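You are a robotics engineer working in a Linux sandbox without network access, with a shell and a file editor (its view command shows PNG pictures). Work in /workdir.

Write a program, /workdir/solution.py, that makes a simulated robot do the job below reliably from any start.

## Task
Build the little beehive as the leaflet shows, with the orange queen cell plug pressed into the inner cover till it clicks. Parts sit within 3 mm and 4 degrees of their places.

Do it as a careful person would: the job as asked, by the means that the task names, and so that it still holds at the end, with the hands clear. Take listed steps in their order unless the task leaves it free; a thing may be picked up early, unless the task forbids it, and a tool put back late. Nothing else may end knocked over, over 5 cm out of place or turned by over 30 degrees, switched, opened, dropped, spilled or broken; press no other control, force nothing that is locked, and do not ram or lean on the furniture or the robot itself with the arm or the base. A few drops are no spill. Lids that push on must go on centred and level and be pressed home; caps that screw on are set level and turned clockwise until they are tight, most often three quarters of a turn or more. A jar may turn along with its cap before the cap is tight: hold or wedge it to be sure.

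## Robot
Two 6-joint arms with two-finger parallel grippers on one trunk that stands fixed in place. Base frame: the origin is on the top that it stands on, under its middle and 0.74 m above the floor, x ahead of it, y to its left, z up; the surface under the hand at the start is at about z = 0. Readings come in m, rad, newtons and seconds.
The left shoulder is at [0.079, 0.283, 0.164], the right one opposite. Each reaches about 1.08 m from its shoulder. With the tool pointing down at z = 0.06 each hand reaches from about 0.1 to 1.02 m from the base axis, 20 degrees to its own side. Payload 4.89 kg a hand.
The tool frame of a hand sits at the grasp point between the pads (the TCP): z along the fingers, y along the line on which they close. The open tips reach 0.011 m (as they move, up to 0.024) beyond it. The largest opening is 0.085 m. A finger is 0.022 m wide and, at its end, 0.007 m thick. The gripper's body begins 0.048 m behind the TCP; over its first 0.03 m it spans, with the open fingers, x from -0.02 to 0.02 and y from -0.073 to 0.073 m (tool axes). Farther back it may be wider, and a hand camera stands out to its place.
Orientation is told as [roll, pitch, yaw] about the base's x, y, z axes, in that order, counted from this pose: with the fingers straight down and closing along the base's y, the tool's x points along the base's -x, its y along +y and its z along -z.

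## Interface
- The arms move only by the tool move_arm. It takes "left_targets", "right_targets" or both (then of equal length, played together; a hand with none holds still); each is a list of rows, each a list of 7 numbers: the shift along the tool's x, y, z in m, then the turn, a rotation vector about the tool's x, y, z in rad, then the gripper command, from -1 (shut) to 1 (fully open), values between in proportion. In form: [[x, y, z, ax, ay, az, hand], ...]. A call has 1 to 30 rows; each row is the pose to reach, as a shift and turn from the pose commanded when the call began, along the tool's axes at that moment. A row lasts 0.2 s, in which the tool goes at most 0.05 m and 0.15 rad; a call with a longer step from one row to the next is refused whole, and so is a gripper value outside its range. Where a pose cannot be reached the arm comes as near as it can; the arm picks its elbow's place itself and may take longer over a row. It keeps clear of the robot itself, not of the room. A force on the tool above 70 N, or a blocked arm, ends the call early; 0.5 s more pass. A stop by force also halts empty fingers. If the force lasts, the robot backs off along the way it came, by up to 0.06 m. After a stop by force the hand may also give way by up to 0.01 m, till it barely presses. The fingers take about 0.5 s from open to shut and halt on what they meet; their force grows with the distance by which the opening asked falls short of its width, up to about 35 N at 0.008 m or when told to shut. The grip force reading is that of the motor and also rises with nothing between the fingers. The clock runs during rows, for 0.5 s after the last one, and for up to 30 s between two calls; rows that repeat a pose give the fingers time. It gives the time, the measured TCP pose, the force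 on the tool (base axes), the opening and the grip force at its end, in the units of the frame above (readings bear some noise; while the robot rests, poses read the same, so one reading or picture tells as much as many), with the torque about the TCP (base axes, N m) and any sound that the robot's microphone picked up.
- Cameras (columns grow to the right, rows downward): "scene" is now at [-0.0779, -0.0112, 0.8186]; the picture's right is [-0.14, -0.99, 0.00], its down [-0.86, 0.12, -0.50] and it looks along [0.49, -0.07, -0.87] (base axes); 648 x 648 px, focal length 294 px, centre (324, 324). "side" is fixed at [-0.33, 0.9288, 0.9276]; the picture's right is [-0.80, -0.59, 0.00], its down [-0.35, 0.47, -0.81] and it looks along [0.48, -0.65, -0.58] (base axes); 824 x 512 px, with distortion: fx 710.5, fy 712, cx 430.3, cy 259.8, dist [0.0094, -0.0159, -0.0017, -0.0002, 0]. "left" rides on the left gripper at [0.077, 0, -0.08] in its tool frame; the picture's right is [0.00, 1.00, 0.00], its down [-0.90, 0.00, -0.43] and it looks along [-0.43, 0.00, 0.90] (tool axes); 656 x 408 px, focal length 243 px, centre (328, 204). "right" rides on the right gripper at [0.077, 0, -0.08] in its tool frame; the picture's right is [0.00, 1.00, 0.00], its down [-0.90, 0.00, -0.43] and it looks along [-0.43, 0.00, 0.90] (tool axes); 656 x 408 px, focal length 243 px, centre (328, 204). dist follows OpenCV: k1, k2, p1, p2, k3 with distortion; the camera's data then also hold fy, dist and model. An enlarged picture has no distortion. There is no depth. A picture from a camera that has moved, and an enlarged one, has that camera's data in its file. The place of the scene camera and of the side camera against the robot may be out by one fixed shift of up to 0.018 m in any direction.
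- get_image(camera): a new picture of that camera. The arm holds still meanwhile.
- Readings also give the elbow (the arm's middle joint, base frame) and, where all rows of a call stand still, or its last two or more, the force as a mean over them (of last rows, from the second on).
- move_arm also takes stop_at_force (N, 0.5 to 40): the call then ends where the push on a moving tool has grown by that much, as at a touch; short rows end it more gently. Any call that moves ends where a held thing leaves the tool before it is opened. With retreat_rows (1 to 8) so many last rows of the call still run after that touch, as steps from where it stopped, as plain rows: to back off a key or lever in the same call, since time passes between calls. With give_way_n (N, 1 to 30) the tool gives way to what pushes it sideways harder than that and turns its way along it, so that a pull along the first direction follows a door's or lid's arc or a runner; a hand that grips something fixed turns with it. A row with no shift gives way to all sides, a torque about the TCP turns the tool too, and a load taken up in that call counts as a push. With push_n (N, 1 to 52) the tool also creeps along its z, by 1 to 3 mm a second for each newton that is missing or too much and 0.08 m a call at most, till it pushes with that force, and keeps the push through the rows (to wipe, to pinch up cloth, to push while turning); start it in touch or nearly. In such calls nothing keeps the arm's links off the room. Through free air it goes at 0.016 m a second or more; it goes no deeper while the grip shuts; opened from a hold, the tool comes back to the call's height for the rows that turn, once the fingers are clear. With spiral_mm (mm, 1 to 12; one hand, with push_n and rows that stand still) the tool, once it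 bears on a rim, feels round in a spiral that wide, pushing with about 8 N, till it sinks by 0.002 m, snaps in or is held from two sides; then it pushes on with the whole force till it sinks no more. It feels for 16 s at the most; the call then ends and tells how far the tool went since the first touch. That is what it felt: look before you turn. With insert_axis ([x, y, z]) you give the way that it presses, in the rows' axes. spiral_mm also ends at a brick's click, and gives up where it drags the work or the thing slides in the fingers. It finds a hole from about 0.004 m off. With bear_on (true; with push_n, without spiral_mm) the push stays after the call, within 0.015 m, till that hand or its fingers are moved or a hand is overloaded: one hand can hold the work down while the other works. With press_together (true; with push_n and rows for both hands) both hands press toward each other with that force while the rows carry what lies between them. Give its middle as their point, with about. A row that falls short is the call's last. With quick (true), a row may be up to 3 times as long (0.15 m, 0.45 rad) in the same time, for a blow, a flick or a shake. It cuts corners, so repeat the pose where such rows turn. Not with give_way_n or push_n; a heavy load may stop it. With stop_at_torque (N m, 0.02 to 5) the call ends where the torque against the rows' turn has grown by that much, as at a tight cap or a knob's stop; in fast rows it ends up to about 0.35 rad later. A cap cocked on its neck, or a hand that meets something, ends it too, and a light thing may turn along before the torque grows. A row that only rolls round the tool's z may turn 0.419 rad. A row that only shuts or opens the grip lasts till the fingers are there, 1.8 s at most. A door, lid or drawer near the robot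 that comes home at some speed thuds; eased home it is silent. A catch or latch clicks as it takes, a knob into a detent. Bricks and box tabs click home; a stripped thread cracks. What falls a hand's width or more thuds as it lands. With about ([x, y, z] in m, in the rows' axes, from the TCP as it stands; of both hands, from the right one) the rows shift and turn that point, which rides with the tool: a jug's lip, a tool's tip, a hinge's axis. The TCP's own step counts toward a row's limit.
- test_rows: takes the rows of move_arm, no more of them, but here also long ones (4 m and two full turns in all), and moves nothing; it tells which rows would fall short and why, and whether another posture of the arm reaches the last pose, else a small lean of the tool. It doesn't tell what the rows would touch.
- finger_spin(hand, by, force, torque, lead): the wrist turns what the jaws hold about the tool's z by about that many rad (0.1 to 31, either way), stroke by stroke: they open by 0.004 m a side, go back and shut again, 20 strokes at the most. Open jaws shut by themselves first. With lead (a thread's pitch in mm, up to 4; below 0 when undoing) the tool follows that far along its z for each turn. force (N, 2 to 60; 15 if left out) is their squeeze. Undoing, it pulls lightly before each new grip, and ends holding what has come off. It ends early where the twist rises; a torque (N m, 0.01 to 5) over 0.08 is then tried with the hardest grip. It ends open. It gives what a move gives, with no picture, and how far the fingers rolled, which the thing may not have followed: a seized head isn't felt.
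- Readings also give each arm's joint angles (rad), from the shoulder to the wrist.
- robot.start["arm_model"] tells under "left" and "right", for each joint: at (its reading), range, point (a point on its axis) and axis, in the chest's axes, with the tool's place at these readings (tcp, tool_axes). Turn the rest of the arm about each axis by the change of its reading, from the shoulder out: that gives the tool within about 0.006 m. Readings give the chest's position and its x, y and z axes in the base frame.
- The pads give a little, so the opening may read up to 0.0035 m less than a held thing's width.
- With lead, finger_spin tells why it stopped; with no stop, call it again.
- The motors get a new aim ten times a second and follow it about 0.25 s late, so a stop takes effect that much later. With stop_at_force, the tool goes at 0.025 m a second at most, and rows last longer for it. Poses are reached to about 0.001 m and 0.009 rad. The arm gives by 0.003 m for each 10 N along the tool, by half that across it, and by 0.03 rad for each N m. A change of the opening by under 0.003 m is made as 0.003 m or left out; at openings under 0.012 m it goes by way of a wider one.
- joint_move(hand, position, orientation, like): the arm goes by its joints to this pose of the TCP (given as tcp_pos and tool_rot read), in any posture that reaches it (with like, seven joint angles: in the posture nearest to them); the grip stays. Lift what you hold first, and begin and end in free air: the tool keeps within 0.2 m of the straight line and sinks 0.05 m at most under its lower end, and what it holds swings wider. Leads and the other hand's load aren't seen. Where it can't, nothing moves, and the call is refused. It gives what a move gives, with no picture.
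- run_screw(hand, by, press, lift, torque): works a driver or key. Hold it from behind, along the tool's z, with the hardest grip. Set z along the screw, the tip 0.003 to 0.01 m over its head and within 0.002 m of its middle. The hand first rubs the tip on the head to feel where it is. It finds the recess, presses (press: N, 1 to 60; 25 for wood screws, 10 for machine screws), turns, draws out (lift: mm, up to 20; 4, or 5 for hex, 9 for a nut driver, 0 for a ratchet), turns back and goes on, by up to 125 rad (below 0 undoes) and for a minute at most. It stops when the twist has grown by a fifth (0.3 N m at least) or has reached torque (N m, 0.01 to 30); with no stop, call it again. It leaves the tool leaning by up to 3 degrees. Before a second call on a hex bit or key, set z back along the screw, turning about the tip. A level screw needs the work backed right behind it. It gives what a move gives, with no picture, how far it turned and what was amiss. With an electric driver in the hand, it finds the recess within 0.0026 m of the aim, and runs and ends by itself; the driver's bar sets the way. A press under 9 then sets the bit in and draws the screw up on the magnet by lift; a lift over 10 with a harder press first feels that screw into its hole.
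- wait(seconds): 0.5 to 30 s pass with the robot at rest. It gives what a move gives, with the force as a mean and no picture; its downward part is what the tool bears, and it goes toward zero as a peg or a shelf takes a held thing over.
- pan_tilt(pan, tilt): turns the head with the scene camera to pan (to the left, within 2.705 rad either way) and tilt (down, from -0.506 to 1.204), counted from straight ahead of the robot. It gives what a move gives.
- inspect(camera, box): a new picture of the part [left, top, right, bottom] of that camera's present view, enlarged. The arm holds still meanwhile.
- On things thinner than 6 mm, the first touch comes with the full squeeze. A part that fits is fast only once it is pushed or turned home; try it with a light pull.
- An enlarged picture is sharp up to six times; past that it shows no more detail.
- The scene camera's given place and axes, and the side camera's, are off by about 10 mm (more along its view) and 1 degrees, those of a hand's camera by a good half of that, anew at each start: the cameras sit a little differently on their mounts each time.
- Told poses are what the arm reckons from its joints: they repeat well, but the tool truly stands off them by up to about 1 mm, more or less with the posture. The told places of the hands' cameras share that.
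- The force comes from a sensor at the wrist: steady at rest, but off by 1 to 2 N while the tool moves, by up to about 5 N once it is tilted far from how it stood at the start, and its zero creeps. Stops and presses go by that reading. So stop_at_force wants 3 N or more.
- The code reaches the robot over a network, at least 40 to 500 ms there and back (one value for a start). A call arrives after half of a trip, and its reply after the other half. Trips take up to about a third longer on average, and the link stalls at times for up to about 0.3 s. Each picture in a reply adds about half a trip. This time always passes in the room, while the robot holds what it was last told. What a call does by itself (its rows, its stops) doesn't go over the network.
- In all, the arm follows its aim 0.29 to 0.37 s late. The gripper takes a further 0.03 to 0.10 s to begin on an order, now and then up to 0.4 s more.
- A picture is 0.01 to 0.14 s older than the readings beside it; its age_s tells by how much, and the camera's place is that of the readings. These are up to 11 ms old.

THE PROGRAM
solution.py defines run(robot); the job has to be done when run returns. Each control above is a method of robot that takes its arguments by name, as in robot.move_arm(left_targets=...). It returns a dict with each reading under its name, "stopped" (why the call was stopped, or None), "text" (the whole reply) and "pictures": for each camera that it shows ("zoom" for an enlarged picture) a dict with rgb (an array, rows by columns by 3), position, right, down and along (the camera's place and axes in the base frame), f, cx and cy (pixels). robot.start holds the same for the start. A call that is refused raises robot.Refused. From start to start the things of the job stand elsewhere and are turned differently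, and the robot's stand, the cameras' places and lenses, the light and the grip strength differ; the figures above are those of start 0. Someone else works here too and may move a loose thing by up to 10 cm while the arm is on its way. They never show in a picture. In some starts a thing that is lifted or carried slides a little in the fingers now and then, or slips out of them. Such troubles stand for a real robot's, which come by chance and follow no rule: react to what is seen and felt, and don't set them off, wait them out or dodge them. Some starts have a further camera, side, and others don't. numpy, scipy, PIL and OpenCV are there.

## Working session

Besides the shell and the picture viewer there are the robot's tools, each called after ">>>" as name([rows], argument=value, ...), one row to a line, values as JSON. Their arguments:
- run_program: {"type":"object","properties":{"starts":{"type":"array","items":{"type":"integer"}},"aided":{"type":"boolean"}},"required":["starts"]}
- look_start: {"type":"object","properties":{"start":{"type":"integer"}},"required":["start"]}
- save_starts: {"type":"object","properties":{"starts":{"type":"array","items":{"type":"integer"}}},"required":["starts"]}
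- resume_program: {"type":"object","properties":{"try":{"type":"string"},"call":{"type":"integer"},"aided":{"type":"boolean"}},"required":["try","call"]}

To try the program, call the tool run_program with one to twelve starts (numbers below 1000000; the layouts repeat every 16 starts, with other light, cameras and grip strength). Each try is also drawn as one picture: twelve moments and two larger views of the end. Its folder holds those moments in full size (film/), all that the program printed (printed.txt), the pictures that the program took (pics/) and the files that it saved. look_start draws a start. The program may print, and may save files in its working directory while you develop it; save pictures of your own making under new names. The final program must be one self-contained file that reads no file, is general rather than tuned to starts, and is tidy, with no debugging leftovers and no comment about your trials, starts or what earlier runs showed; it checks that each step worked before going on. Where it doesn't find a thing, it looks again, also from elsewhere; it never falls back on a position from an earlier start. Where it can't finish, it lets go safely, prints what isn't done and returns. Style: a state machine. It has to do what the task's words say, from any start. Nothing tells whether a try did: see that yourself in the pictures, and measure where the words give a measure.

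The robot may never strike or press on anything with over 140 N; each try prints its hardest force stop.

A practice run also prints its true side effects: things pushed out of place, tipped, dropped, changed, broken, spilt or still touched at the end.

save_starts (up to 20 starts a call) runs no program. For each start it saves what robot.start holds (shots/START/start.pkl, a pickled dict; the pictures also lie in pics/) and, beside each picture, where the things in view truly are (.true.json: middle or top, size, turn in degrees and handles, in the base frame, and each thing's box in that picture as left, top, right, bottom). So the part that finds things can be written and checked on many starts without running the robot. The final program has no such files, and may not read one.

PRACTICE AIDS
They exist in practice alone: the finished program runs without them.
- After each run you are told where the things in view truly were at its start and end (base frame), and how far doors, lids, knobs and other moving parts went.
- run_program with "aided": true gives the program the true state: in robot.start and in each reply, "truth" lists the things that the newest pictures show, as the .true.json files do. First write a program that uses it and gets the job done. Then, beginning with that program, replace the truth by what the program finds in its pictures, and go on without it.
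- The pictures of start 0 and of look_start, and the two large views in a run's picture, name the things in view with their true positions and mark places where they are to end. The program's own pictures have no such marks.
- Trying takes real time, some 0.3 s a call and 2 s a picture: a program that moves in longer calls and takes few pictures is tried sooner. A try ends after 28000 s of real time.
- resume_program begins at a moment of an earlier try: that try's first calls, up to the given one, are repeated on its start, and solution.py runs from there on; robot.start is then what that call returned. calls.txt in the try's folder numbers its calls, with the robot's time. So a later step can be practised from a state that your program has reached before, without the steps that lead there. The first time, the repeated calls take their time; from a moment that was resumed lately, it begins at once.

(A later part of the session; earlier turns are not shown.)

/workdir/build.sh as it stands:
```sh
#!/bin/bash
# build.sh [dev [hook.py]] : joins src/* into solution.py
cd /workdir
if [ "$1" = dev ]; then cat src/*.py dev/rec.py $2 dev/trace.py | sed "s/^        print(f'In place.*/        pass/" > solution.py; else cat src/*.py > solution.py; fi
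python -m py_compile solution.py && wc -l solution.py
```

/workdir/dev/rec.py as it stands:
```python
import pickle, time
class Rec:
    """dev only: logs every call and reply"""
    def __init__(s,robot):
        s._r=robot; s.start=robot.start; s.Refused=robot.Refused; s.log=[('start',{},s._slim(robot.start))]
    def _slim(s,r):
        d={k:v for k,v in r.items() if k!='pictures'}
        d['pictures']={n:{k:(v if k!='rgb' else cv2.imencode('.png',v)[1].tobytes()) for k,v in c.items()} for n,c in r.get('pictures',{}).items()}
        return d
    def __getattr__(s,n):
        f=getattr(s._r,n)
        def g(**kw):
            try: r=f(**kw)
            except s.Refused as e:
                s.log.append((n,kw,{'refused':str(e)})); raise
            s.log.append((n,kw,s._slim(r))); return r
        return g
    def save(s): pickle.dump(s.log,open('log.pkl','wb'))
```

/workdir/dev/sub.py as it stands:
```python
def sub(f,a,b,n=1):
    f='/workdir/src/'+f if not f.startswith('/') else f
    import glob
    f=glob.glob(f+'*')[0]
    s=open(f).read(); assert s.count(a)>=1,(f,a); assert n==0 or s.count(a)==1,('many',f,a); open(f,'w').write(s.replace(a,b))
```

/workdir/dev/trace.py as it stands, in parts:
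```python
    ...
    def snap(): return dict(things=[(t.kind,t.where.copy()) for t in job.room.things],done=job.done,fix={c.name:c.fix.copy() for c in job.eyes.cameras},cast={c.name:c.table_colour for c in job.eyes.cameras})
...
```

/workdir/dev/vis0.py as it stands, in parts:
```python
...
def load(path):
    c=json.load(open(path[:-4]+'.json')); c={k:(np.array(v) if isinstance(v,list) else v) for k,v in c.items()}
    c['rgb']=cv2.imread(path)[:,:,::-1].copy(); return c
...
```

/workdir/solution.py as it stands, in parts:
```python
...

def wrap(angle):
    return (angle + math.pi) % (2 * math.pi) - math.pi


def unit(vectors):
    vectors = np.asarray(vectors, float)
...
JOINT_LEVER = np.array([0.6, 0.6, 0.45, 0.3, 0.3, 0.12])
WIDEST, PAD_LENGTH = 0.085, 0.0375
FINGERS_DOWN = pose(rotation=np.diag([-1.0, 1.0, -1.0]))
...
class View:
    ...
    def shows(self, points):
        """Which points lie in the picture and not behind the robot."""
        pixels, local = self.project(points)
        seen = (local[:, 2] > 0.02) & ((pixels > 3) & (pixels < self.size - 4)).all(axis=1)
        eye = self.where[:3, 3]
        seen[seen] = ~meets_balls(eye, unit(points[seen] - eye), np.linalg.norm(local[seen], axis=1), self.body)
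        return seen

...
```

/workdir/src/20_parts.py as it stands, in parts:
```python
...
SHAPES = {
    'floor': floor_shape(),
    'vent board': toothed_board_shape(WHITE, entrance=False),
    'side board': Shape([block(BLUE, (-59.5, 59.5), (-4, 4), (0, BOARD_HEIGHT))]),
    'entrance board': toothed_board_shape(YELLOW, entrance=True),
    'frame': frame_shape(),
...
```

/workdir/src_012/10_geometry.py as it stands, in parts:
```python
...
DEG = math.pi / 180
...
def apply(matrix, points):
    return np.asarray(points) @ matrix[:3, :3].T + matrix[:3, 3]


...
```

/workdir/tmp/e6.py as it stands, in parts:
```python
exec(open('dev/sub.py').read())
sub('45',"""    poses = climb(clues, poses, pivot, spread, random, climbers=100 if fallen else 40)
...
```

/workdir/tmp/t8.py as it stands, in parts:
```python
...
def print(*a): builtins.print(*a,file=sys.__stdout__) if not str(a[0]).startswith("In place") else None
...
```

View /workdir/tmp/a.png

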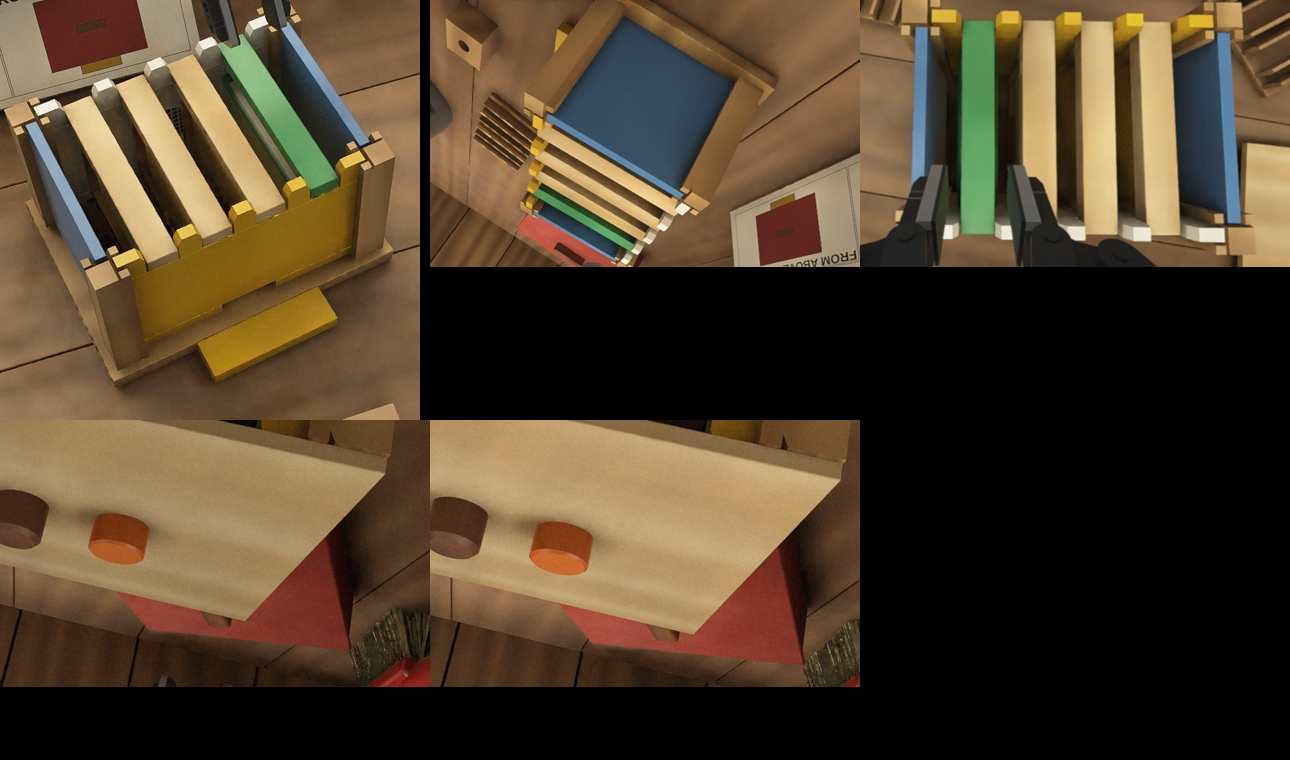

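>>> run_program(starts=[224,225,226,227,228,229,230,231,232,233,234,235], aided=false)

```text
start 224: the program ran to its end; ended at 659 s after 372 calls; force stops 0; side effects: none; picture: runs/041_start224/film.png
truly, at the start (base frame, m): hive floor middle [0.403, 0.01, 0.068], turned 85.0 degrees; blue side board middle [0.204, 0.277, 0.069], turned -104.0 degrees; blue side board middle [0.247, 0.266, 0.069], turned -104.0 degrees; yellow entrance board middle [0.289, 0.256, 0.069], turned -104.0 degrees; white vent board middle [0.332, 0.245, 0.069], turned -104.0 degrees; wax frame middle [0.172, -0.138, 0.058], turned -111.0 degrees; wax frame middle [0.156, -0.181, 0.058], turned -111.0 degrees; wax frame middle [0.139, -0.224, 0.058], turned -111.0 degrees; fondant feeder middle [0.264, -0.376, 0.05], turned -128.0 degrees; inner cover middle [0.502, 0.266, 0.014], turned -91.0 degrees; hive roof middle [0.528, -0.237, 0.034], turned -174.0 degrees; queen cell plug middle [0.559, -0.102, 0.008], turned -126.0 degrees; beehive leaflet middle [0.708, 0.29, 0.133], turned -89.0 degrees; cell block middle [0.226, -0.03, 0.017], turned -90.0 degrees
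truly, at the end (base frame, m): hive floor middle [0.403, 0.01, 0.068], turned 85.0 degrees; blue side board middle [0.397, 0.108, 0.075], turned -5.0 degrees; blue side board middle [0.38, -0.086, 0.075], turned 175.0 degrees; yellow entrance board middle [0.454, 0.005, 0.075], turned 85.0 degrees; white vent board middle [0.321, 0.016, 0.075], turned 85.0 degrees; wax frame middle [0.385, -0.009, 0.076], turned -95.0 degrees; wax frame middle [0.383, -0.049, 0.076], turned -95.0 degrees; wax frame middle [0.389, 0.03, 0.076], turned -95.0 degrees; fondant feeder middle [0.393, 0.07, 0.076], turned -95.0 degrees; inner cover middle [0.388, 0.01, 0.144], turned 86.0 degrees; hive roof middle [0.388, 0.011, 0.154], turned -94.0 degrees; queen cell plug middle [0.385, -0.03, 0.133], turned -23.0 degrees
In place: white vent board
In place: left blue side board
In place: right blue side board
In place: yellow entrance board
In place: first wax frame
In place: second wax frame
In place: third wax frame
In place: fondant feeder
In place: inner cover
In place: queen cell plug
In place: roof
The hive is built.

start 225: the program ran to its end; ended at 644 s after 363 calls; force stops 0; side effects: none; picture: runs/041_start225/film.png
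truly, at the start (base frame, m): hive floor middle [0.418, 0.192, 0.068], turned -106.0 degrees; blue side board middle [0.233, 0.495, 0.069], turned -100.0 degrees; blue side board middle [0.276, 0.487, 0.069], turned -100.0 degrees; yellow entrance board middle [0.319, 0.479, 0.069], turned -100.0 degrees; white vent board middle [0.362, 0.471, 0.069], turned -100.0 degrees; wax frame middle [0.176, 0.022, 0.058], turned -82.0 degrees; wax frame middle [0.183, -0.023, 0.058], turned -82.0 degrees; wax frame middle [0.189, -0.069, 0.058], turned -82.0 degrees; fondant feeder middle [0.395, -0.224, 0.05], turned 29.0 degrees; inner cover middle [0.495, 0.456, 0.014], turned -89.0 degrees; hive roof middle [0.567, -0.122, 0.034], turned 84.0 degrees; queen cell plug middle [0.111, 0.175, 0.008], turned -99.0 degrees; beehive leaflet middle [0.707, 0.495, 0.133], turned -85.0 degrees; cell block middle [0.226, 0.17, 0.017], turned -90.0 degrees; board rack middle [0.298, 0.483, 0.013], turned -100.0 degrees; frame rack middle [0.183, -0.023, 0.011], turned -82.0 degrees
truly, at the end (base frame, m): hive floor middle [0.418, 0.192, 0.068], turned -106.0 degrees; blue side board middle [0.405, 0.095, 0.075], turned -16.0 degrees; blue side board middle [0.459, 0.28, 0.075], turned 164.0 degrees; yellow entrance board middle [0.368, 0.207, 0.075], turned -106.0 degrees; white vent board middle [0.497, 0.17, 0.075], turned -106.0 degrees; wax frame middle [0.439, 0.208, 0.076], turned -106.0 degrees; wax frame middle [0.448, 0.247, 0.076], turned -106.0 degrees; wax frame middle [0.426, 0.17, 0.076], turned -106.0 degrees; inner cover middle [0.433, 0.188, 0.144], turned -106.0 degrees; hive roof middle [0.434, 0.188, 0.154], turned 74.0 degrees; queen cell plug middle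 [0.444, 0.226, 0.133], turned 55.0 degrees
In place: white vent board
In place: left blue side board
In place: right blue side board
In place: yellow entrance board
In place: first wax frame
In place: second wax frame
In place: third wax frame
In place: fondant feeder
In place: inner cover
In place: queen cell plug
In place: roof
The hive is built.

start 226: the program ran to its end; ended at 656 s after 374 calls; force stops 0; side effects: none; picture: runs/041_start226/film.png
truly, at the start (base frame, m): hive floor middle [0.389, 0.011, 0.068], turned -84.0 degrees; blue side board middle [0.213, 0.293, 0.069], turned -92.0 degrees; blue side board middle [0.257, 0.291, 0.069], turned -92.0 degrees; yellow entrance board middle [0.301, 0.289, 0.069], turned -92.0 degrees; white vent board middle [0.345, 0.287, 0.069], turned -92.0 degrees; wax frame middle [0.214, -0.199, 0.058], turned -96.0 degrees; wax frame middle [0.208, -0.244, 0.058], turned -96.0 degrees; wax frame middle [0.203, -0.29, 0.058], turned -96.0 degrees; fondant feeder middle [0.197, -0.42, 0.05], turned 167.0 degrees; inner cover middle [0.494, 0.328, 0.014], turned -97.0 degrees; hive roof middle [0.536, -0.285, 0.034], turned -109.0 degrees; queen cell plug middle [0.223, 0.108, 0.008], turned 127.0 degrees; beehive leaflet middle [0.701, 0.299, 0.133], turned -90.0 degrees; board rack middle [0.279, 0.29, 0.013], turned -92.0 degrees; cell block middle [0.226, -0.03, 0.017], turned -90.0 degrees
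truly, at the end (base frame, m): hive floor middle [0.39, 0.011, 0.068], turned -84.0 degrees; blue side board middle [0.414, -0.084, 0.075], turned 6.0 degrees; blue side board middle [0.394, 0.108, 0.075], turned -174.0 degrees; yellow entrance board middle [0.337, 0.005, 0.075], turned 96.0 degrees; white vent board middle [0.472, 0.019, 0.075], turned 96.0 degrees; wax frame middle [0.398, 0.072, 0.076], turned -84.0 degrees; wax frame middle [0.403, 0.032, 0.076], turned 96.0 degrees; wax frame middle [0.407, -0.008, 0.076], turned -84.0 degrees; fondant feeder middle [0.41, -0.047, 0.076], turned 96.0 degrees; inner cover middle [0.405, 0.012, 0.144], turned -84.0 degrees; hive roof middle [0.404, 0.013, 0.154], turned -83.0 degrees; queen cell plug middle [0.401, 0.052, 0.133], turned 56.0 degrees
In place: white vent board
In place: left blue side board
In place: right blue side board
In place: yellow entrance board
In place: first wax frame
In place: second wax frame
In place: third wax frame
In place: fondant feeder
In place: inner cover
In place: queen cell plug
In place: roof
The hive is built.

start 227: the program ran to its end; ended at 679 s after 384 calls; force stops 0; side effects: none; picture: runs/041_start227/film.png
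truly, at the start (base frame, m): hive floor middle [0.425, -0.006, 0.068], turned -90.0 degrees; blue side board middle [0.175, 0.299, 0.069], turned -108.0 degrees; blue side board middle [0.216, 0.286, 0.069], turned -108.0 degrees; yellow entrance board middle [0.258, 0.272, 0.069], turned -108.0 degrees; white vent board middle [0.3, 0.258, 0.069], turned -108.0 degrees; wax frame middle [0.239, -0.201, 0.058], turned -110.0 degrees; wax frame middle [0.223, -0.245, 0.058], turned -110.0 degrees; wax frame middle [0.207, -0.288, 0.058], turned -110.0 degrees; fondant feeder middle [0.401, -0.334, 0.05], turned 20.0 degrees; inner cover middle [0.464, 0.293, 0.014], turned 73.0 degrees; hive roof middle [0.586, -0.287, 0.034], turned -89.0 degrees; queen cell plug middle [0.251, 0.038, 0.008], turned -68.0 degrees; beehive leaflet middle [0.702, 0.285, 0.133], turned -89.0 degrees; board rack middle [0.237, 0.279, 0.013], turned -108.0 degrees; hand brush middle [0.74, -0.42, 0.039], turned -82.0 degrees
truly, at the end (base frame, m): hive floor middle [0.425, -0.006, 0.068], turned -90.0 degrees; blue side board middle [0.44, -0.103, 0.075], turned 0.0 degrees; blue side board middle [0.44, 0.091, 0.075], turned 180.0 degrees; yellow entrance board middle [0.373, -0.005, 0.075], turned 90.0 degrees; white vent board middle [0.507, -0.005, 0.075], turned 90.0 degrees; wax frame middle [0.441, 0.055, 0.076], turned -90.0 degrees; wax frame middle [0.44, 0.015, 0.076], turned -90.0 degrees; wax frame middle [0.44, -0.025, 0.076], turned 90.0 degrees; fondant feeder middle [0.44, -0.065, 0.076], turned 90.0 degrees; inner cover middle [0.44, -0.006, 0.144], turned -90.0 degrees; hive roof middle [0.441, -0.008, 0.154], turned 90.0 degrees; queen cell plug middle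 [0.44, 0.034, 0.133], turned 23.0 degrees
In place: white vent board
In place: left blue side board
In place: right blue side board
In place: yellow entrance board
In place: first wax frame
In place: second wax frame
In place: third wax frame
In place: fondant feeder
In place: inner cover
In place: queen cell plug
In place: roof
The hive is built.

start 228: the program ran to its end; ended at 635 s after 355 calls; force stops 0; side effects: none; picture: runs/041_start228/film.png
truly, at the start (base frame, m): hive floor middle [0.406, 0.01, 0.068], turned -85.0 degrees; blue side board middle [0.148, 0.231, 0.069], turned -75.0 degrees; blue side board middle [0.19, 0.243, 0.069], turned -75.0 degrees; yellow entrance board middle [0.226, 0.253, 0.069], turned -75.0 degrees; white vent board middle [0.267, 0.265, 0.069], turned -75.0 degrees; wax frame middle [0.311, -0.166, 0.058], turned -113.0 degrees; wax frame middle [0.294, -0.209, 0.058], turned -113.0 degrees; wax frame middle [0.276, -0.251, 0.058], turned -113.0 degrees; fondant feeder middle [0.285, -0.445, 0.05], turned -167.0 degrees; inner cover middle [0.412, 0.324, 0.014], turned -82.0 degrees; hive roof middle [0.569, -0.273, 0.034], turned -101.0 degrees; queen cell plug middle [0.189, 0.083, 0.008], turned -149.0 degrees; hand brush middle [0.74, -0.42, 0.039], turned -82.0 degrees; board rack middle [0.204, 0.246, 0.013], turned -75.0 degrees; beehive leaflet middle [0.71, 0.346, 0.133], turned -94.0 degrees
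truly, at the end (base frame, m): hive floor middle [0.406, 0.01, 0.068], turned -85.0 degrees; blue side board middle [0.413, 0.107, 0.075], turned 5.0 degrees; blue side board middle [0.43, -0.085, 0.075], turned 5.0 degrees; yellow entrance board middle [0.355, 0.005, 0.075], turned -85.0 degrees; white vent board middle [0.488, 0.017, 0.075], turned -85.0 degrees; wax frame middle [0.423, -0.008, 0.076], turned -85.0 degrees; wax frame middle [0.416, 0.071, 0.076], turned -85.0 degrees; wax frame middle [0.419, 0.031, 0.076], turned -85.0 degrees; fondant feeder middle [0.426, -0.049, 0.076], turned -85.0 degrees; inner cover middle [0.421, 0.011, 0.144], turned -85.0 degrees; hive roof middle [0.421, 0.011, 0.154], turned -85.0 degrees; queen cell plug middle [0.417, 0.051, 0.133], turned 43.0 degrees
In place: white vent board
In place: left blue side board
In place: right blue side board
In place: yellow entrance board
In place: first wax frame
In place: second wax frame
In place: third wax frame
In place: fondant feeder
In place: inner cover
In place: queen cell plug
In place: roof
The hive is built.

start 229: the program ran to its end; ended at 581 s after 347 calls; force stops 0; side effects: none; picture: runs/041_start229/film.png
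truly, at the start (base frame, m): hive floor middle [0.401, 0.017, 0.068], turned 97.0 degrees; blue side board middle [0.167, 0.237, 0.069], turned -67.0 degrees; blue side board middle [0.2, 0.251, 0.069], turned -67.0 degrees; yellow entrance board middle [0.241, 0.269, 0.069], turned -67.0 degrees; white vent board middle [0.281, 0.286, 0.069], turned -67.0 degrees; wax frame middle [0.213, -0.191, 0.058], turned -86.0 degrees; wax frame middle [0.216, -0.237, 0.058], turned -86.0 degrees; wax frame middle [0.219, -0.283, 0.058], turned -86.0 degrees; fondant feeder middle [0.349, -0.401, 0.05], turned -64.0 degrees; inner cover middle [0.454, 0.283, 0.014], turned -103.0 degrees; hive roof middle [0.554, -0.281, 0.034], turned -79.0 degrees; queen cell plug middle [0.117, 0.059, 0.008], turned 31.0 degrees; beehive leaflet middle [0.706, 0.251, 0.133], turned -91.0 degrees; board rack middle [0.22, 0.26, 0.013], turned -67.0 degrees; cell block middle [0.226, -0.03, 0.017], turned -90.0 degrees
truly, at the end (base frame, m): hive floor middle [0.401, 0.017, 0.068], turned 97.0 degrees; blue side board middle [0.375, 0.111, 0.075], turned 7.0 degrees; blue side board middle [0.398, -0.082, 0.075], turned 7.0 degrees; yellow entrance board middle [0.453, 0.022, 0.075], turned -83.0 degrees; white vent board middle [0.319, 0.006, 0.075], turned -83.0 degrees; wax frame middle [0.388, -0.006, 0.076], turned -83.0 degrees; wax frame middle [0.393, -0.046, 0.076], turned -83.0 degrees; wax frame middle [0.384, 0.033, 0.076], turned -83.0 degrees; fondant feeder middle [0.378, 0.073, 0.076], turned -83.0 degrees; inner cover middle [0.386, 0.015, 0.144], turned 97.0 degrees; hive roof middle [0.388, 0.014, 0.154], turned 97.0 degrees; queen cell plug middle [0.391,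 -0.025, 0.133], turned -64.0 degrees
In place: white vent board
In place: left blue side board
In place: right blue side board
In place: yellow entrance board
In place: first wax frame
In place: second wax frame
In place: third wax frame
In place: fondant feeder
In place: inner cover
In place: queen cell plug
In place: roof
The hive is built.

start 230: the program ran to its end; ended at 578 s after 349 calls; force stops 0; side effects: none; picture: runs/041_start230/film.png
truly, at the start (base frame, m): hive floor middle [0.444, -0.094, 0.068], turned 114.0 degrees; blue side board middle [0.203, 0.198, 0.069], turned -92.0 degrees; blue side board middle [0.247, 0.197, 0.069], turned -92.0 degrees; yellow entrance board middle [0.291, 0.195, 0.069], turned -92.0 degrees; white vent board middle [0.335, 0.193, 0.069], turned -92.0 degrees; wax frame middle [0.284, -0.282, 0.058], turned -84.0 degrees; wax frame middle [0.289, -0.328, 0.058], turned -84.0 degrees; wax frame middle [0.293, -0.374, 0.058], turned -84.0 degrees; fondant feeder middle [0.314, -0.519, 0.05], turned 61.0 degrees; inner cover middle [0.487, 0.229, 0.014], turned -97.0 degrees; hive roof middle [0.553, -0.492, 0.034], turned -97.0 degrees; queen cell plug middle [0.165, -0.253, 0.008], turned -111.0 degrees; beehive leaflet middle [0.703, 0.174, 0.133], turned -91.0 degrees; frame rack middle [0.289, -0.328, 0.011], turned -84.0 degrees; board rack middle [0.269, 0.196, 0.013], turned -92.0 degrees; cell block middle [0.226, -0.13, 0.017], turned -90.0 degrees
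truly, at the end (base frame, m): hive floor middle [0.444, -0.094, 0.068], turned 114.0 degrees; blue side board middle [0.391, -0.012, 0.075], turned 25.0 degrees; blue side board middle [0.471, -0.189, 0.075], turned 25.0 degrees; yellow entrance board middle [0.491, -0.073, 0.075], turned -65.0 degrees; white vent board middle [0.37, -0.129, 0.075], turned -65.0 degrees; wax frame middle [0.455, -0.156, 0.076], turned -65.0 degrees; wax frame middle [0.439, -0.119, 0.076], turned -66.0 degrees; wax frame middle [0.423, -0.082, 0.076], turned -66.0 degrees; fondant feeder middle [0.405, -0.046, 0.076], turned 115.0 degrees; inner cover middle [0.43, -0.101, 0.144], turned 114.0 degrees; hive roof middle [0.431, -0.101, 0.154], turned 114.0 degrees; queen cell plug middle [0.447, -0.137, 0.133], turned 20.0 degrees
In place: white vent board
In place: left blue side board
In place: right blue side board
In place: yellow entrance board
In place: first wax frame
In place: second wax frame
In place: third wax frame
In place: fondant feeder
In place: inner cover
In place: queen cell plug
In place: roof
The hive is built.

start 231: the program ran to its end; ended at 629 s after 371 calls; force stops 0; side effects: none; picture: runs/041_start231/film.png
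truly, at the start (base frame, m): hive floor middle [0.438, -0.132, 0.068], turned -92.0 degrees; blue side board middle [0.193, 0.096, 0.069], turned -91.0 degrees; blue side board middle [0.237, 0.096, 0.069], turned -91.0 degrees; yellow entrance board middle [0.281, 0.095, 0.069], turned -91.0 degrees; white vent board middle [0.325, 0.094, 0.069], turned -91.0 degrees; wax frame middle [0.308, -0.312, 0.058], turned -117.0 degrees; wax frame middle [0.287, -0.353, 0.058], turned -117.0 degrees; wax frame middle [0.267, -0.394, 0.058], turned -117.0 degrees; fondant feeder middle [0.178, -0.535, 0.05], turned -18.0 degrees; inner cover middle [0.468, 0.191, 0.014], turned -91.0 degrees; hive roof middle [0.49, -0.468, 0.034], turned 87.0 degrees; queen cell plug middle [0.229, -0.209, 0.008], turned 157.0 degrees; beehive leaflet middle [0.693, 0.216, 0.133], turned -92.0 degrees; frame rack middle [0.287, -0.353, 0.011], turned -117.0 degrees; board rack middle [0.259, 0.095, 0.013], turned -91.0 degrees
truly, at the end (base frame, m): hive floor middle [0.438, -0.132, 0.068], turned -92.0 degrees; blue side board middle [0.449, -0.229, 0.075], turned -1.0 degrees; blue side board middle [0.456, -0.036, 0.075], turned -2.0 degrees; yellow entrance board middle [0.386, -0.131, 0.075], turned -92.0 degrees; white vent board middle [0.52, -0.134, 0.075], turned -92.0 degrees; wax frame middle [0.455, -0.073, 0.076], turned -92.0 degrees; wax frame middle [0.454, -0.113, 0.076], turned -92.0 degrees; wax frame middle [0.452, -0.152, 0.076], turned -92.0 degrees; fondant feeder middle [0.451, -0.193, 0.076], turned -91.0 degrees; inner cover middle [0.454, -0.133, 0.144], turned -92.0 degrees; hive roof middle [0.455, -0.133, 0.154], turned -92.0 degrees; queen cell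 plug middle [0.455, -0.093, 0.133], turned 36.0 degrees
In place: white vent board
In place: left blue side board
In place: right blue side board
In place: yellow entrance board
In place: first wax frame
In place: second wax frame
In place: third wax frame
In place: fondant feeder
In place: inner cover
In place: queen cell plug
In place: roof
The hive is built.

start 232: the program ran to its end; ended at 632 s after 376 calls; force stops 0; side effects: none; picture: runs/041_start232/film.png
truly, at the start (base frame, m): hive floor middle [0.421, -0.133, 0.068], turned -91.0 degrees; blue side board middle [0.136, 0.041, 0.069], turned -78.0 degrees; blue side board middle [0.179, 0.05, 0.069], turned -78.0 degrees; yellow entrance board middle [0.222, 0.059, 0.069], turned -78.0 degrees; white vent board middle [0.265, 0.068, 0.069], turned -78.0 degrees; wax frame middle [0.293, -0.389, 0.058], turned -111.0 degrees; wax frame middle [0.276, -0.431, 0.058], turned -111.0 degrees; wax frame middle [0.259, -0.474, 0.058], turned -111.0 degrees; fondant feeder middle [0.128, -0.563, 0.05], turned -106.0 degrees; inner cover middle [0.436, 0.158, 0.014], turned -93.0 degrees; hive roof middle [0.522, -0.401, 0.034], turned 8.0 degrees; queen cell plug middle [0.288, -0.294, 0.008], turned 103.0 degrees; beehive leaflet middle [0.713, 0.114, 0.133], turned -89.0 degrees; frame rack middle [0.276, -0.431, 0.011], turned -111.0 degrees; hand brush middle [0.74, -0.57, 0.039], turned -82.0 degrees
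truly, at the end (base frame, m): hive floor middle [0.421, -0.133, 0.068], turned -91.0 degrees; blue side board middle [0.439, -0.037, 0.075], turned -1.0 degrees; blue side board middle [0.435, -0.23, 0.075], turned -1.0 degrees; yellow entrance board middle [0.37, -0.132, 0.075], turned -91.0 degrees; white vent board middle [0.503, -0.134, 0.075], turned -91.0 degrees; wax frame middle [0.437, -0.073, 0.076], turned -91.0 degrees; wax frame middle [0.436, -0.113, 0.076], turned -91.0 degrees; wax frame middle [0.435, -0.152, 0.076], turned -91.0 degrees; fondant feeder middle [0.434, -0.193, 0.076], turned -91.0 degrees; inner cover middle [0.436, -0.133, 0.144], turned -91.0 degrees; hive roof middle [0.438, -0.133, 0.154], turned 89.0 degrees; queen cell plug middle [0.437, -0.093, 0.133], turned 17.0 degrees
In place: white vent board
In place: left blue side board
In place: right blue side board
In place: yellow entrance board
In place: first wax frame
In place: second wax frame
In place: third wax frame
In place: fondant feeder
Setback: the fingers did not close on the inner cover
In place: inner cover
In place: queen cell plug
In place: roof
The hive is built.

start 233: the program ran to its end; ended at 770 s after 399 calls; force stops 0; side effects: none; picture: runs/041_start233/film.png
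truly, at the start (base frame, m): hive floor middle [0.414, -0.035, 0.068], turned -178.0 degrees; blue side board middle [0.178, 0.187, 0.069], turned -58.0 degrees; blue side board middle [0.216, 0.21, 0.069], turned -58.0 degrees; yellow entrance board middle [0.253, 0.233, 0.069], turned -58.0 degrees; white vent board middle [0.29, 0.256, 0.069], turned -58.0 degrees; wax frame middle [0.208, -0.145, 0.019], turned 87.0 degrees; wax frame middle [0.205, -0.17, 0.04], turned 87.0 degrees; wax frame middle [0.256, -0.245, 0.041], turned -81.0 degrees; fondant feeder middle [0.253, -0.416, 0.05], turned 106.0 degrees; inner cover middle [0.475, 0.313, 0.014], turned -98.0 degrees; hive roof middle [0.548, -0.346, 0.034], turned -64.0 degrees; queen cell plug middle [0.136, 0.018, 0.008], turned -174.0 degrees; beehive leaflet middle [0.687, 0.3, 0.133], turned -90.0 degrees; board rack middle [0.234, 0.221, 0.013], turned -58.0 degrees; hand brush middle [0.74, -0.42, 0.039], turned -82.0 degrees
truly, at the end (base frame, m): hive floor middle [0.414, -0.035, 0.068], turned -178.0 degrees; blue side board middle [0.318, -0.053, 0.075], turned -88.0 degrees; blue side board middle [0.512, -0.048, 0.075], turned -88.0 degrees; yellow entrance board middle [0.413, 0.017, 0.075], turned 2.0 degrees; white vent board middle [0.417, -0.117, 0.075], turned 2.0 degrees; wax frame middle [0.395, -0.05, 0.076], turned -178.0 degrees; wax frame middle [0.435, -0.05, 0.076], turned -178.0 degrees; wax frame middle [0.475, -0.048, 0.076], turned -178.0 degrees; fondant feeder middle [0.355, -0.052, 0.076], turned -179.0 degrees; inner cover middle [0.414, -0.049, 0.144], turned -178.0 degrees; hive roof middle [0.414, -0.049, 0.154], turned 2.0 degrees; queen cell plug middle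 [0.454, -0.048, 0.133], turned 42.0 degrees
In place: white vent board
In place: left blue side board
In place: right blue side board
In place: yellow entrance board
In place: first wax frame
In place: second wax frame
In place: third wax frame
In place: fondant feeder
In place: inner cover
In place: queen cell plug
In place: roof
The hive is built.

start 234: the program ran to its end; ended at 629 s after 341 calls; force stops 0; side effects: none; picture: runs/041_start234/film.png
truly, at the start (base frame, m): hive floor middle [0.403, -0.132, 0.068], turned 173.0 degrees; blue side board middle [0.122, 0.094, 0.069], turned -58.0 degrees; blue side board middle [0.16, 0.117, 0.069], turned -58.0 degrees; yellow entrance board middle [0.197, 0.14, 0.069], turned -58.0 degrees; white vent board middle [0.235, 0.163, 0.069], turned -58.0 degrees; wax frame middle [0.336, -0.323, 0.058], turned -92.0 degrees; wax frame middle [0.335, -0.369, 0.058], turned -92.0 degrees; wax frame middle [0.334, -0.415, 0.058], turned -92.0 degrees; fondant feeder middle [0.333, -0.533, 0.05], turned -42.0 degrees; inner cover middle [0.44, 0.238, 0.014], turned -122.0 degrees; hive roof middle [0.54, -0.424, 0.034], turned 87.0 degrees; queen cell plug middle [0.192, -0.192, 0.008], turned -26.0 degrees; beehive leaflet middle [0.717, 0.199, 0.133], turned -92.0 degrees; frame rack middle [0.335, -0.369, 0.011], turned -92.0 degrees; hand brush middle [0.74, -0.52, 0.039], turned -82.0 degrees
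truly, at the end (base frame, m): hive floor middle [0.403, -0.132, 0.068], turned 173.0 degrees; blue side board middle [0.304, -0.136, 0.075], turned -97.0 degrees; blue side board middle [0.496, -0.159, 0.075], turned -97.0 degrees; yellow entrance board middle [0.408, -0.08, 0.075], turned -7.0 degrees; white vent board middle [0.393, -0.214, 0.075], turned -7.0 degrees; wax frame middle [0.461, -0.153, 0.076], turned -7.0 degrees; wax frame middle [0.421, -0.15, 0.076], turned -7.0 degrees; wax frame middle [0.381, -0.145, 0.076], turned -7.0 degrees; fondant feeder middle [0.341, -0.14, 0.076], turned 173.0 degrees; inner cover middle [0.401, -0.148, 0.144], turned 173.0 degrees; hive roof middle [0.401, -0.148, 0.154], turned 173.0 degrees; queen cell plug middle [0.441, -0.152, 0.133], turned 14.0 degrees
In place: white vent board
In place: left blue side board
In place: right blue side board
In place: yellow entrance board
In place: first wax frame
In place: second wax frame
In place: third wax frame
In place: fondant feeder
In place: inner cover
In place: queen cell plug
In place: roof
The hive is built.

start 235: the program ran to its end; ended at 606 s after 353 calls; force stops 0; side effects: none; picture: runs/041_start235/film.png
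truly, at the start (base frame, m): hive floor middle [0.426, -0.196, 0.068], turned -78.0 degrees; blue side board middle [0.206, 0.097, 0.069], turned -106.0 degrees; blue side board middle [0.249, 0.085, 0.069], turned -106.0 degrees; yellow entrance board middle [0.291, 0.073, 0.069], turned -106.0 degrees; white vent board middle [0.333, 0.06, 0.069], turned -106.0 degrees; wax frame middle [0.303, -0.432, 0.058], turned -125.0 degrees; wax frame middle [0.277, -0.47, 0.058], turned -125.0 degrees; wax frame middle [0.251, -0.507, 0.058], turned -125.0 degrees; fondant feeder middle [0.2, -0.634, 0.05], turned -101.0 degrees; inner cover middle [0.484, 0.105, 0.014], turned -99.0 degrees; hive roof middle [0.529, -0.518, 0.034], turned -118.0 degrees; queen cell plug middle [0.243, -0.321, 0.008], turned 92.0 degrees; beehive leaflet middle [0.709, -0.053, 0.133], turned -87.0 degrees; frame rack middle [0.277, -0.47, 0.011], turned -125.0 degrees; board rack middle [0.27, 0.079, 0.013], turned -106.0 degrees; hand brush middle [0.74, -0.62, 0.039], turned -82.0 degrees
truly, at the end (base frame, m): hive floor middle [0.426, -0.196, 0.068], turned -78.0 degrees; blue side board middle [0.461, -0.288, 0.075], turned -169.0 degrees; blue side board middle [0.422, -0.098, 0.075], turned 12.0 degrees; yellow entrance board middle [0.375, -0.207, 0.075], turned -78.0 degrees; white vent board middle [0.506, -0.18, 0.075], turned -78.0 degrees; wax frame middle [0.428, -0.135, 0.076], turned -78.0 degrees; wax frame middle [0.436, -0.174, 0.076], turned -78.0 degrees; wax frame middle [0.445, -0.213, 0.076], turned -78.0 degrees; fondant feeder middle [0.452, -0.252, 0.076], turned -78.0 degrees; inner cover middle [0.44, -0.194, 0.144], turned -79.0 degrees; hive roof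 middle [0.441, -0.193, 0.154], turned 102.0 degrees; queen cell plug middle [0.432, -0.155, 0.133], turned 42.0 degrees
In place: white vent board
In place: left blue side board
In place: right blue side board
In place: yellow entrance board
In place: first wax frame
In place: second wax frame
In place: third wax frame
In place: fondant feeder
In place: inner cover
In place: queen cell plug
In place: roof
The hive is built.
```

```bash
cd /workdir && export OMP_NUM_THREADS=1 && python - <<'EOF'
from PIL import Image
import glob
L=sorted(glob.glob('runs/041_start225/pics/*.png'))
names=L[-27:-21]
W=Image.new('RGB',(1200,640))
for i,n in enumerate(names):
    im=Image.open(n); im.thumbnail((400,320)); W.paste(im,((i%3)*400,(i//3)*320))
W.save('tmp/a.png')
EOF
cat > tmp/q43.py <<'EOF'
exec(open('/workdir/dev/ev.py').read().split("if __name__")[0])
import glob
rows=[]
for p in sorted(glob.glob('runs/01[45]_*')+glob.glob('runs/018_*')+glob.glob('runs/03[78]_*')):
    if not os.path.exists(p+'/events.pkl'): continue
    L=pickle.load(open(p+'/log.pkl','rb')); EV=pickle.load(open(p+'/events.pkl','rb'))['EV']
    def truth(upto):
        last={}
        for n,kw,r in L[:upto+1]:
            tr=r.get('truth') or []
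            if isinstance(tr,dict): tr=tr.get('things',tr)
            for t in tr: last[t['name']]=t
        return last
    E=[e for e in EV if e['before']['done']==10 and not e.get('failed')]
    ms=[j for j,e in enumerate(E) if e['name']=='measure']
    if len(ms)<3: continue
    out=[]
    for j in (ms[-2],ms[-1]):
        e=E[j]; snap=E[j+1]['after'] if j==ms[-2] else e['after']; T=dict(snap['things']); tr=truth(e['at'])
        f=tr['hive floor']; y=f['yaw']*DEG; o=np.array(f['centre'][:2])+0.015*np.array([-math.sin(y),math.cos(y)])
        out+=[(apply(T['roof'],SHAPES['roof'].middle)[:2]-tr['hive roof']['centre'][:2])*1e3,(T['floor'][:2,3]-o)*1e3]
    out.append((np.array(tr['hive roof']['centre'][:2])-o)*1e3)
    if np.abs(out).max()<6: rows.append(np.ravel(out))
D=np.array(rows); np.set_printoptions(precision=2,suppress=True)
print('cols: hover roof err, hover hive err, final roof err, final hive err, true final offset'); print(len(D)); print(D.mean(0)); print(D.std(0))
pred=D[:,2:4]-D[:,0:2]; res=D[:,8:]-pred; print('perception',pred.mean(0),pred.std(0),'rest',res.mean(0),res.std(0))
EOF
python tmp/q43.py
```

```text
cols: hover roof err, hover hive err, final roof err, final hive err, true final offset
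42
[-0.01 -0.02  0.02 -0.06 -0.03 -0.03  0.12 -0.08  0.26  0.06]
[0.59 0.39 0.58 0.47 0.55 0.31 0.68 0.47 0.75 0.76]
perception [ 0.04 -0.04] [0.74 0.61] rest [0.22 0.1 ] [0.58 0.55]
```

View /workdir/tmp/a.png

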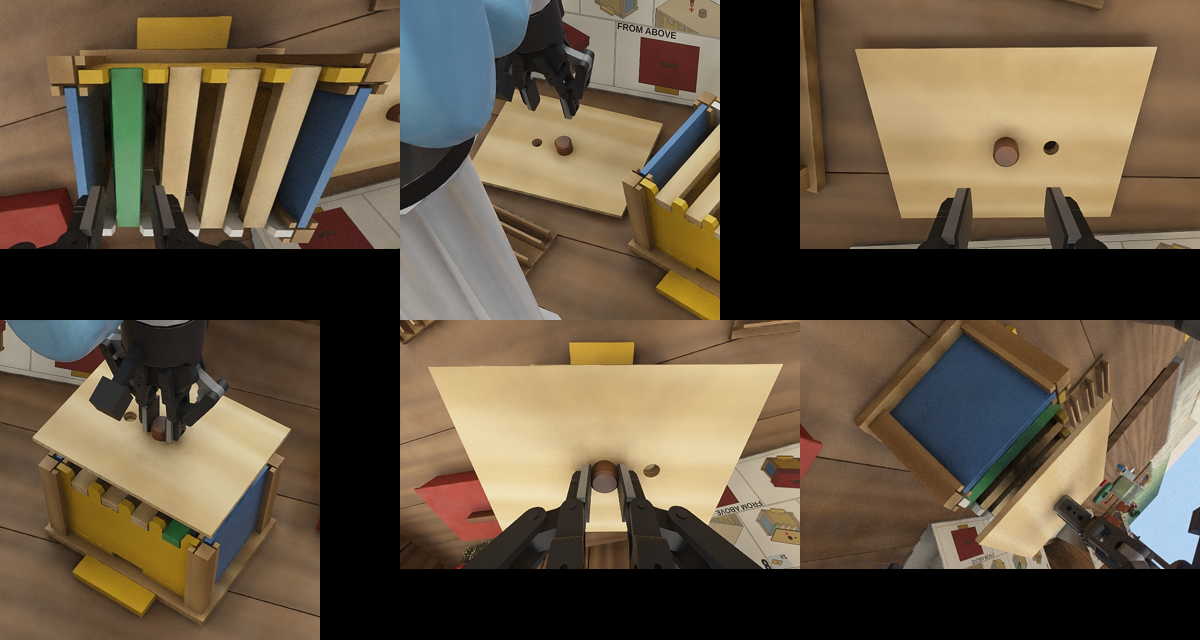

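```bash
cd /workdir && python - <<'EOF'
p='src/10_geometry.py'; s=open(p).read()
head='''"""Builds the little beehive as its leaflet shows.

The parts are found by fitting their shapes to the pictures of the head and hand cameras. One after
another they are taken, measured against the hive while they hover over it, lowered by feel and
measured again. `Job`, at the end of the file, is the state machine that leads through these steps.
"""
'''
if not s.startswith('"""'): open(p,'w').write(head+s)
EOF
./build.sh && python - <<'EOF'
import ast,re,collections
s=open('/workdir/solution.py').read(); t=ast.parse(s)
used=collections.Counter()
for n in ast.walk(t):
    if isinstance(n,ast.Name) and isinstance(n.ctx,ast.Load): used[n.id]+=1
    if isinstance(n,ast.Attribute) and isinstance(n.ctx,ast.Load): used[n.attr]+=1
defs=set()
for n in ast.walk(t):
    if isinstance(n,(ast.FunctionDef,ast.ClassDef)): defs.add(n.name)
    if isinstance(n,ast.Name) and isinstance(n.ctx,ast.Store): defs.add(n.id)
    if isinstance(n,ast.Attribute) and isinstance(n.ctx,ast.Store): defs.add(n.attr)
    if isinstance(n,ast.alias): defs.add(n.asname or n.name)
print('unused:',sorted(d for d in defs if not used[d]))
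for f in ast.walk(t):
    if isinstance(f,ast.FunctionDef):
        names={n.id for n in ast.walk(f) if isinstance(n,ast.Name) and isinstance(n.ctx,ast.Load)}
        loc={n.id for n in ast.walk(f) if isinstance(n,ast.Name) and isinstance(n.ctx,ast.Store)}|{a.arg for a in f.args.args}
        u=[x for x in loc-names if x not in('_','self')]
        if u: print(f.name,u)
print([l for l in s.split('\n') if re.search(r'open\(|pickle|truth|imwrite|sleep|TODO|debug|\btrial|earlier run',l)])
print([l.strip() for l in s.split('\n') if 'print(' in l]); print(max(map(len,s.split('\n'))))
EOF
diff solution.py backup/solution_039.py
```

```text
2310 solution.py
unused: ['PAD_LENGTH', '_', '__init__', 'wrap']
[]
["print(f'Setback: {setback}')", "print('The hive is built.')", "print(f'Setback: {setback}')", "print('Not done:', ', '.join(step.name for step in STEPS[self.done:]) or 'taking the hands clear')", "print(f'In place: {self.step.name}')"]
152
1,6d0
< """Builds the little beehive as its leaflet shows.
< 
< The parts are found by fitting their shapes to the pictures of the head and hand cameras. One after
< another they are taken, measured against the hive while they hover over it, lowered by feel and
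< measured again. `Job`, at the end of the file, is the state machine that leads through these steps.
< """
```

```bash
cd /workdir && python - <<'EOF'
exec(open('dev/sub.py').read())
sub('30', "WIDEST, PAD_LENGTH = 0.085, 0.0375", "WIDEST = 0.085")
sub('10', '''def wrap(angle):
    return (angle + math.pi) % (2 * math.pi) - math.pi


''', '')
EOF
grep -n "wrap(\|PAD_LENGTH" src/* dev/*.py | head; ./build.sh && python -c "
import solution; print(solution.run, solution.WIDEST)" && cp -r src backup/src_042 && cp solution.py backup/solution_042.py && diff solution.py backup/solution_039.py | tail -14
```

```text
dev/aided2.py:75:            out.append(np.r_[apply(inverse(T),t['centre'])*1e3,wrap(t['yaw']*DEG+rel-yaw_of(T@DOWN))/DEG,t['tilt']]); return t
dev/aided2.py:83:        hang=b.T(h)[2,3]-t['foot_top_z'][0]; off=(b.T(h)[:3,3]-t['centre']); y2-=wrap(t['yaw']*DEG+rel-y2); p=p+off
2306 solution.py
<function run at 0x7fd0e04d0d60> 0.085
< 
< The parts are found by fitting their shapes to the pictures of the head and hand cameras. One after
< another they are taken, measured against the hive while they hover over it, lowered by feel and
< measured again. `Job`, at the end of the file, is the state machine that leads through these steps.
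< """
90a85,88
> def wrap(angle):
>     return (angle + math.pi) % (2 * math.pi) - math.pi
> 
> 
391c389
< WIDEST = 0.085
---
> WIDEST, PAD_LENGTH = 0.085, 0.0375
```

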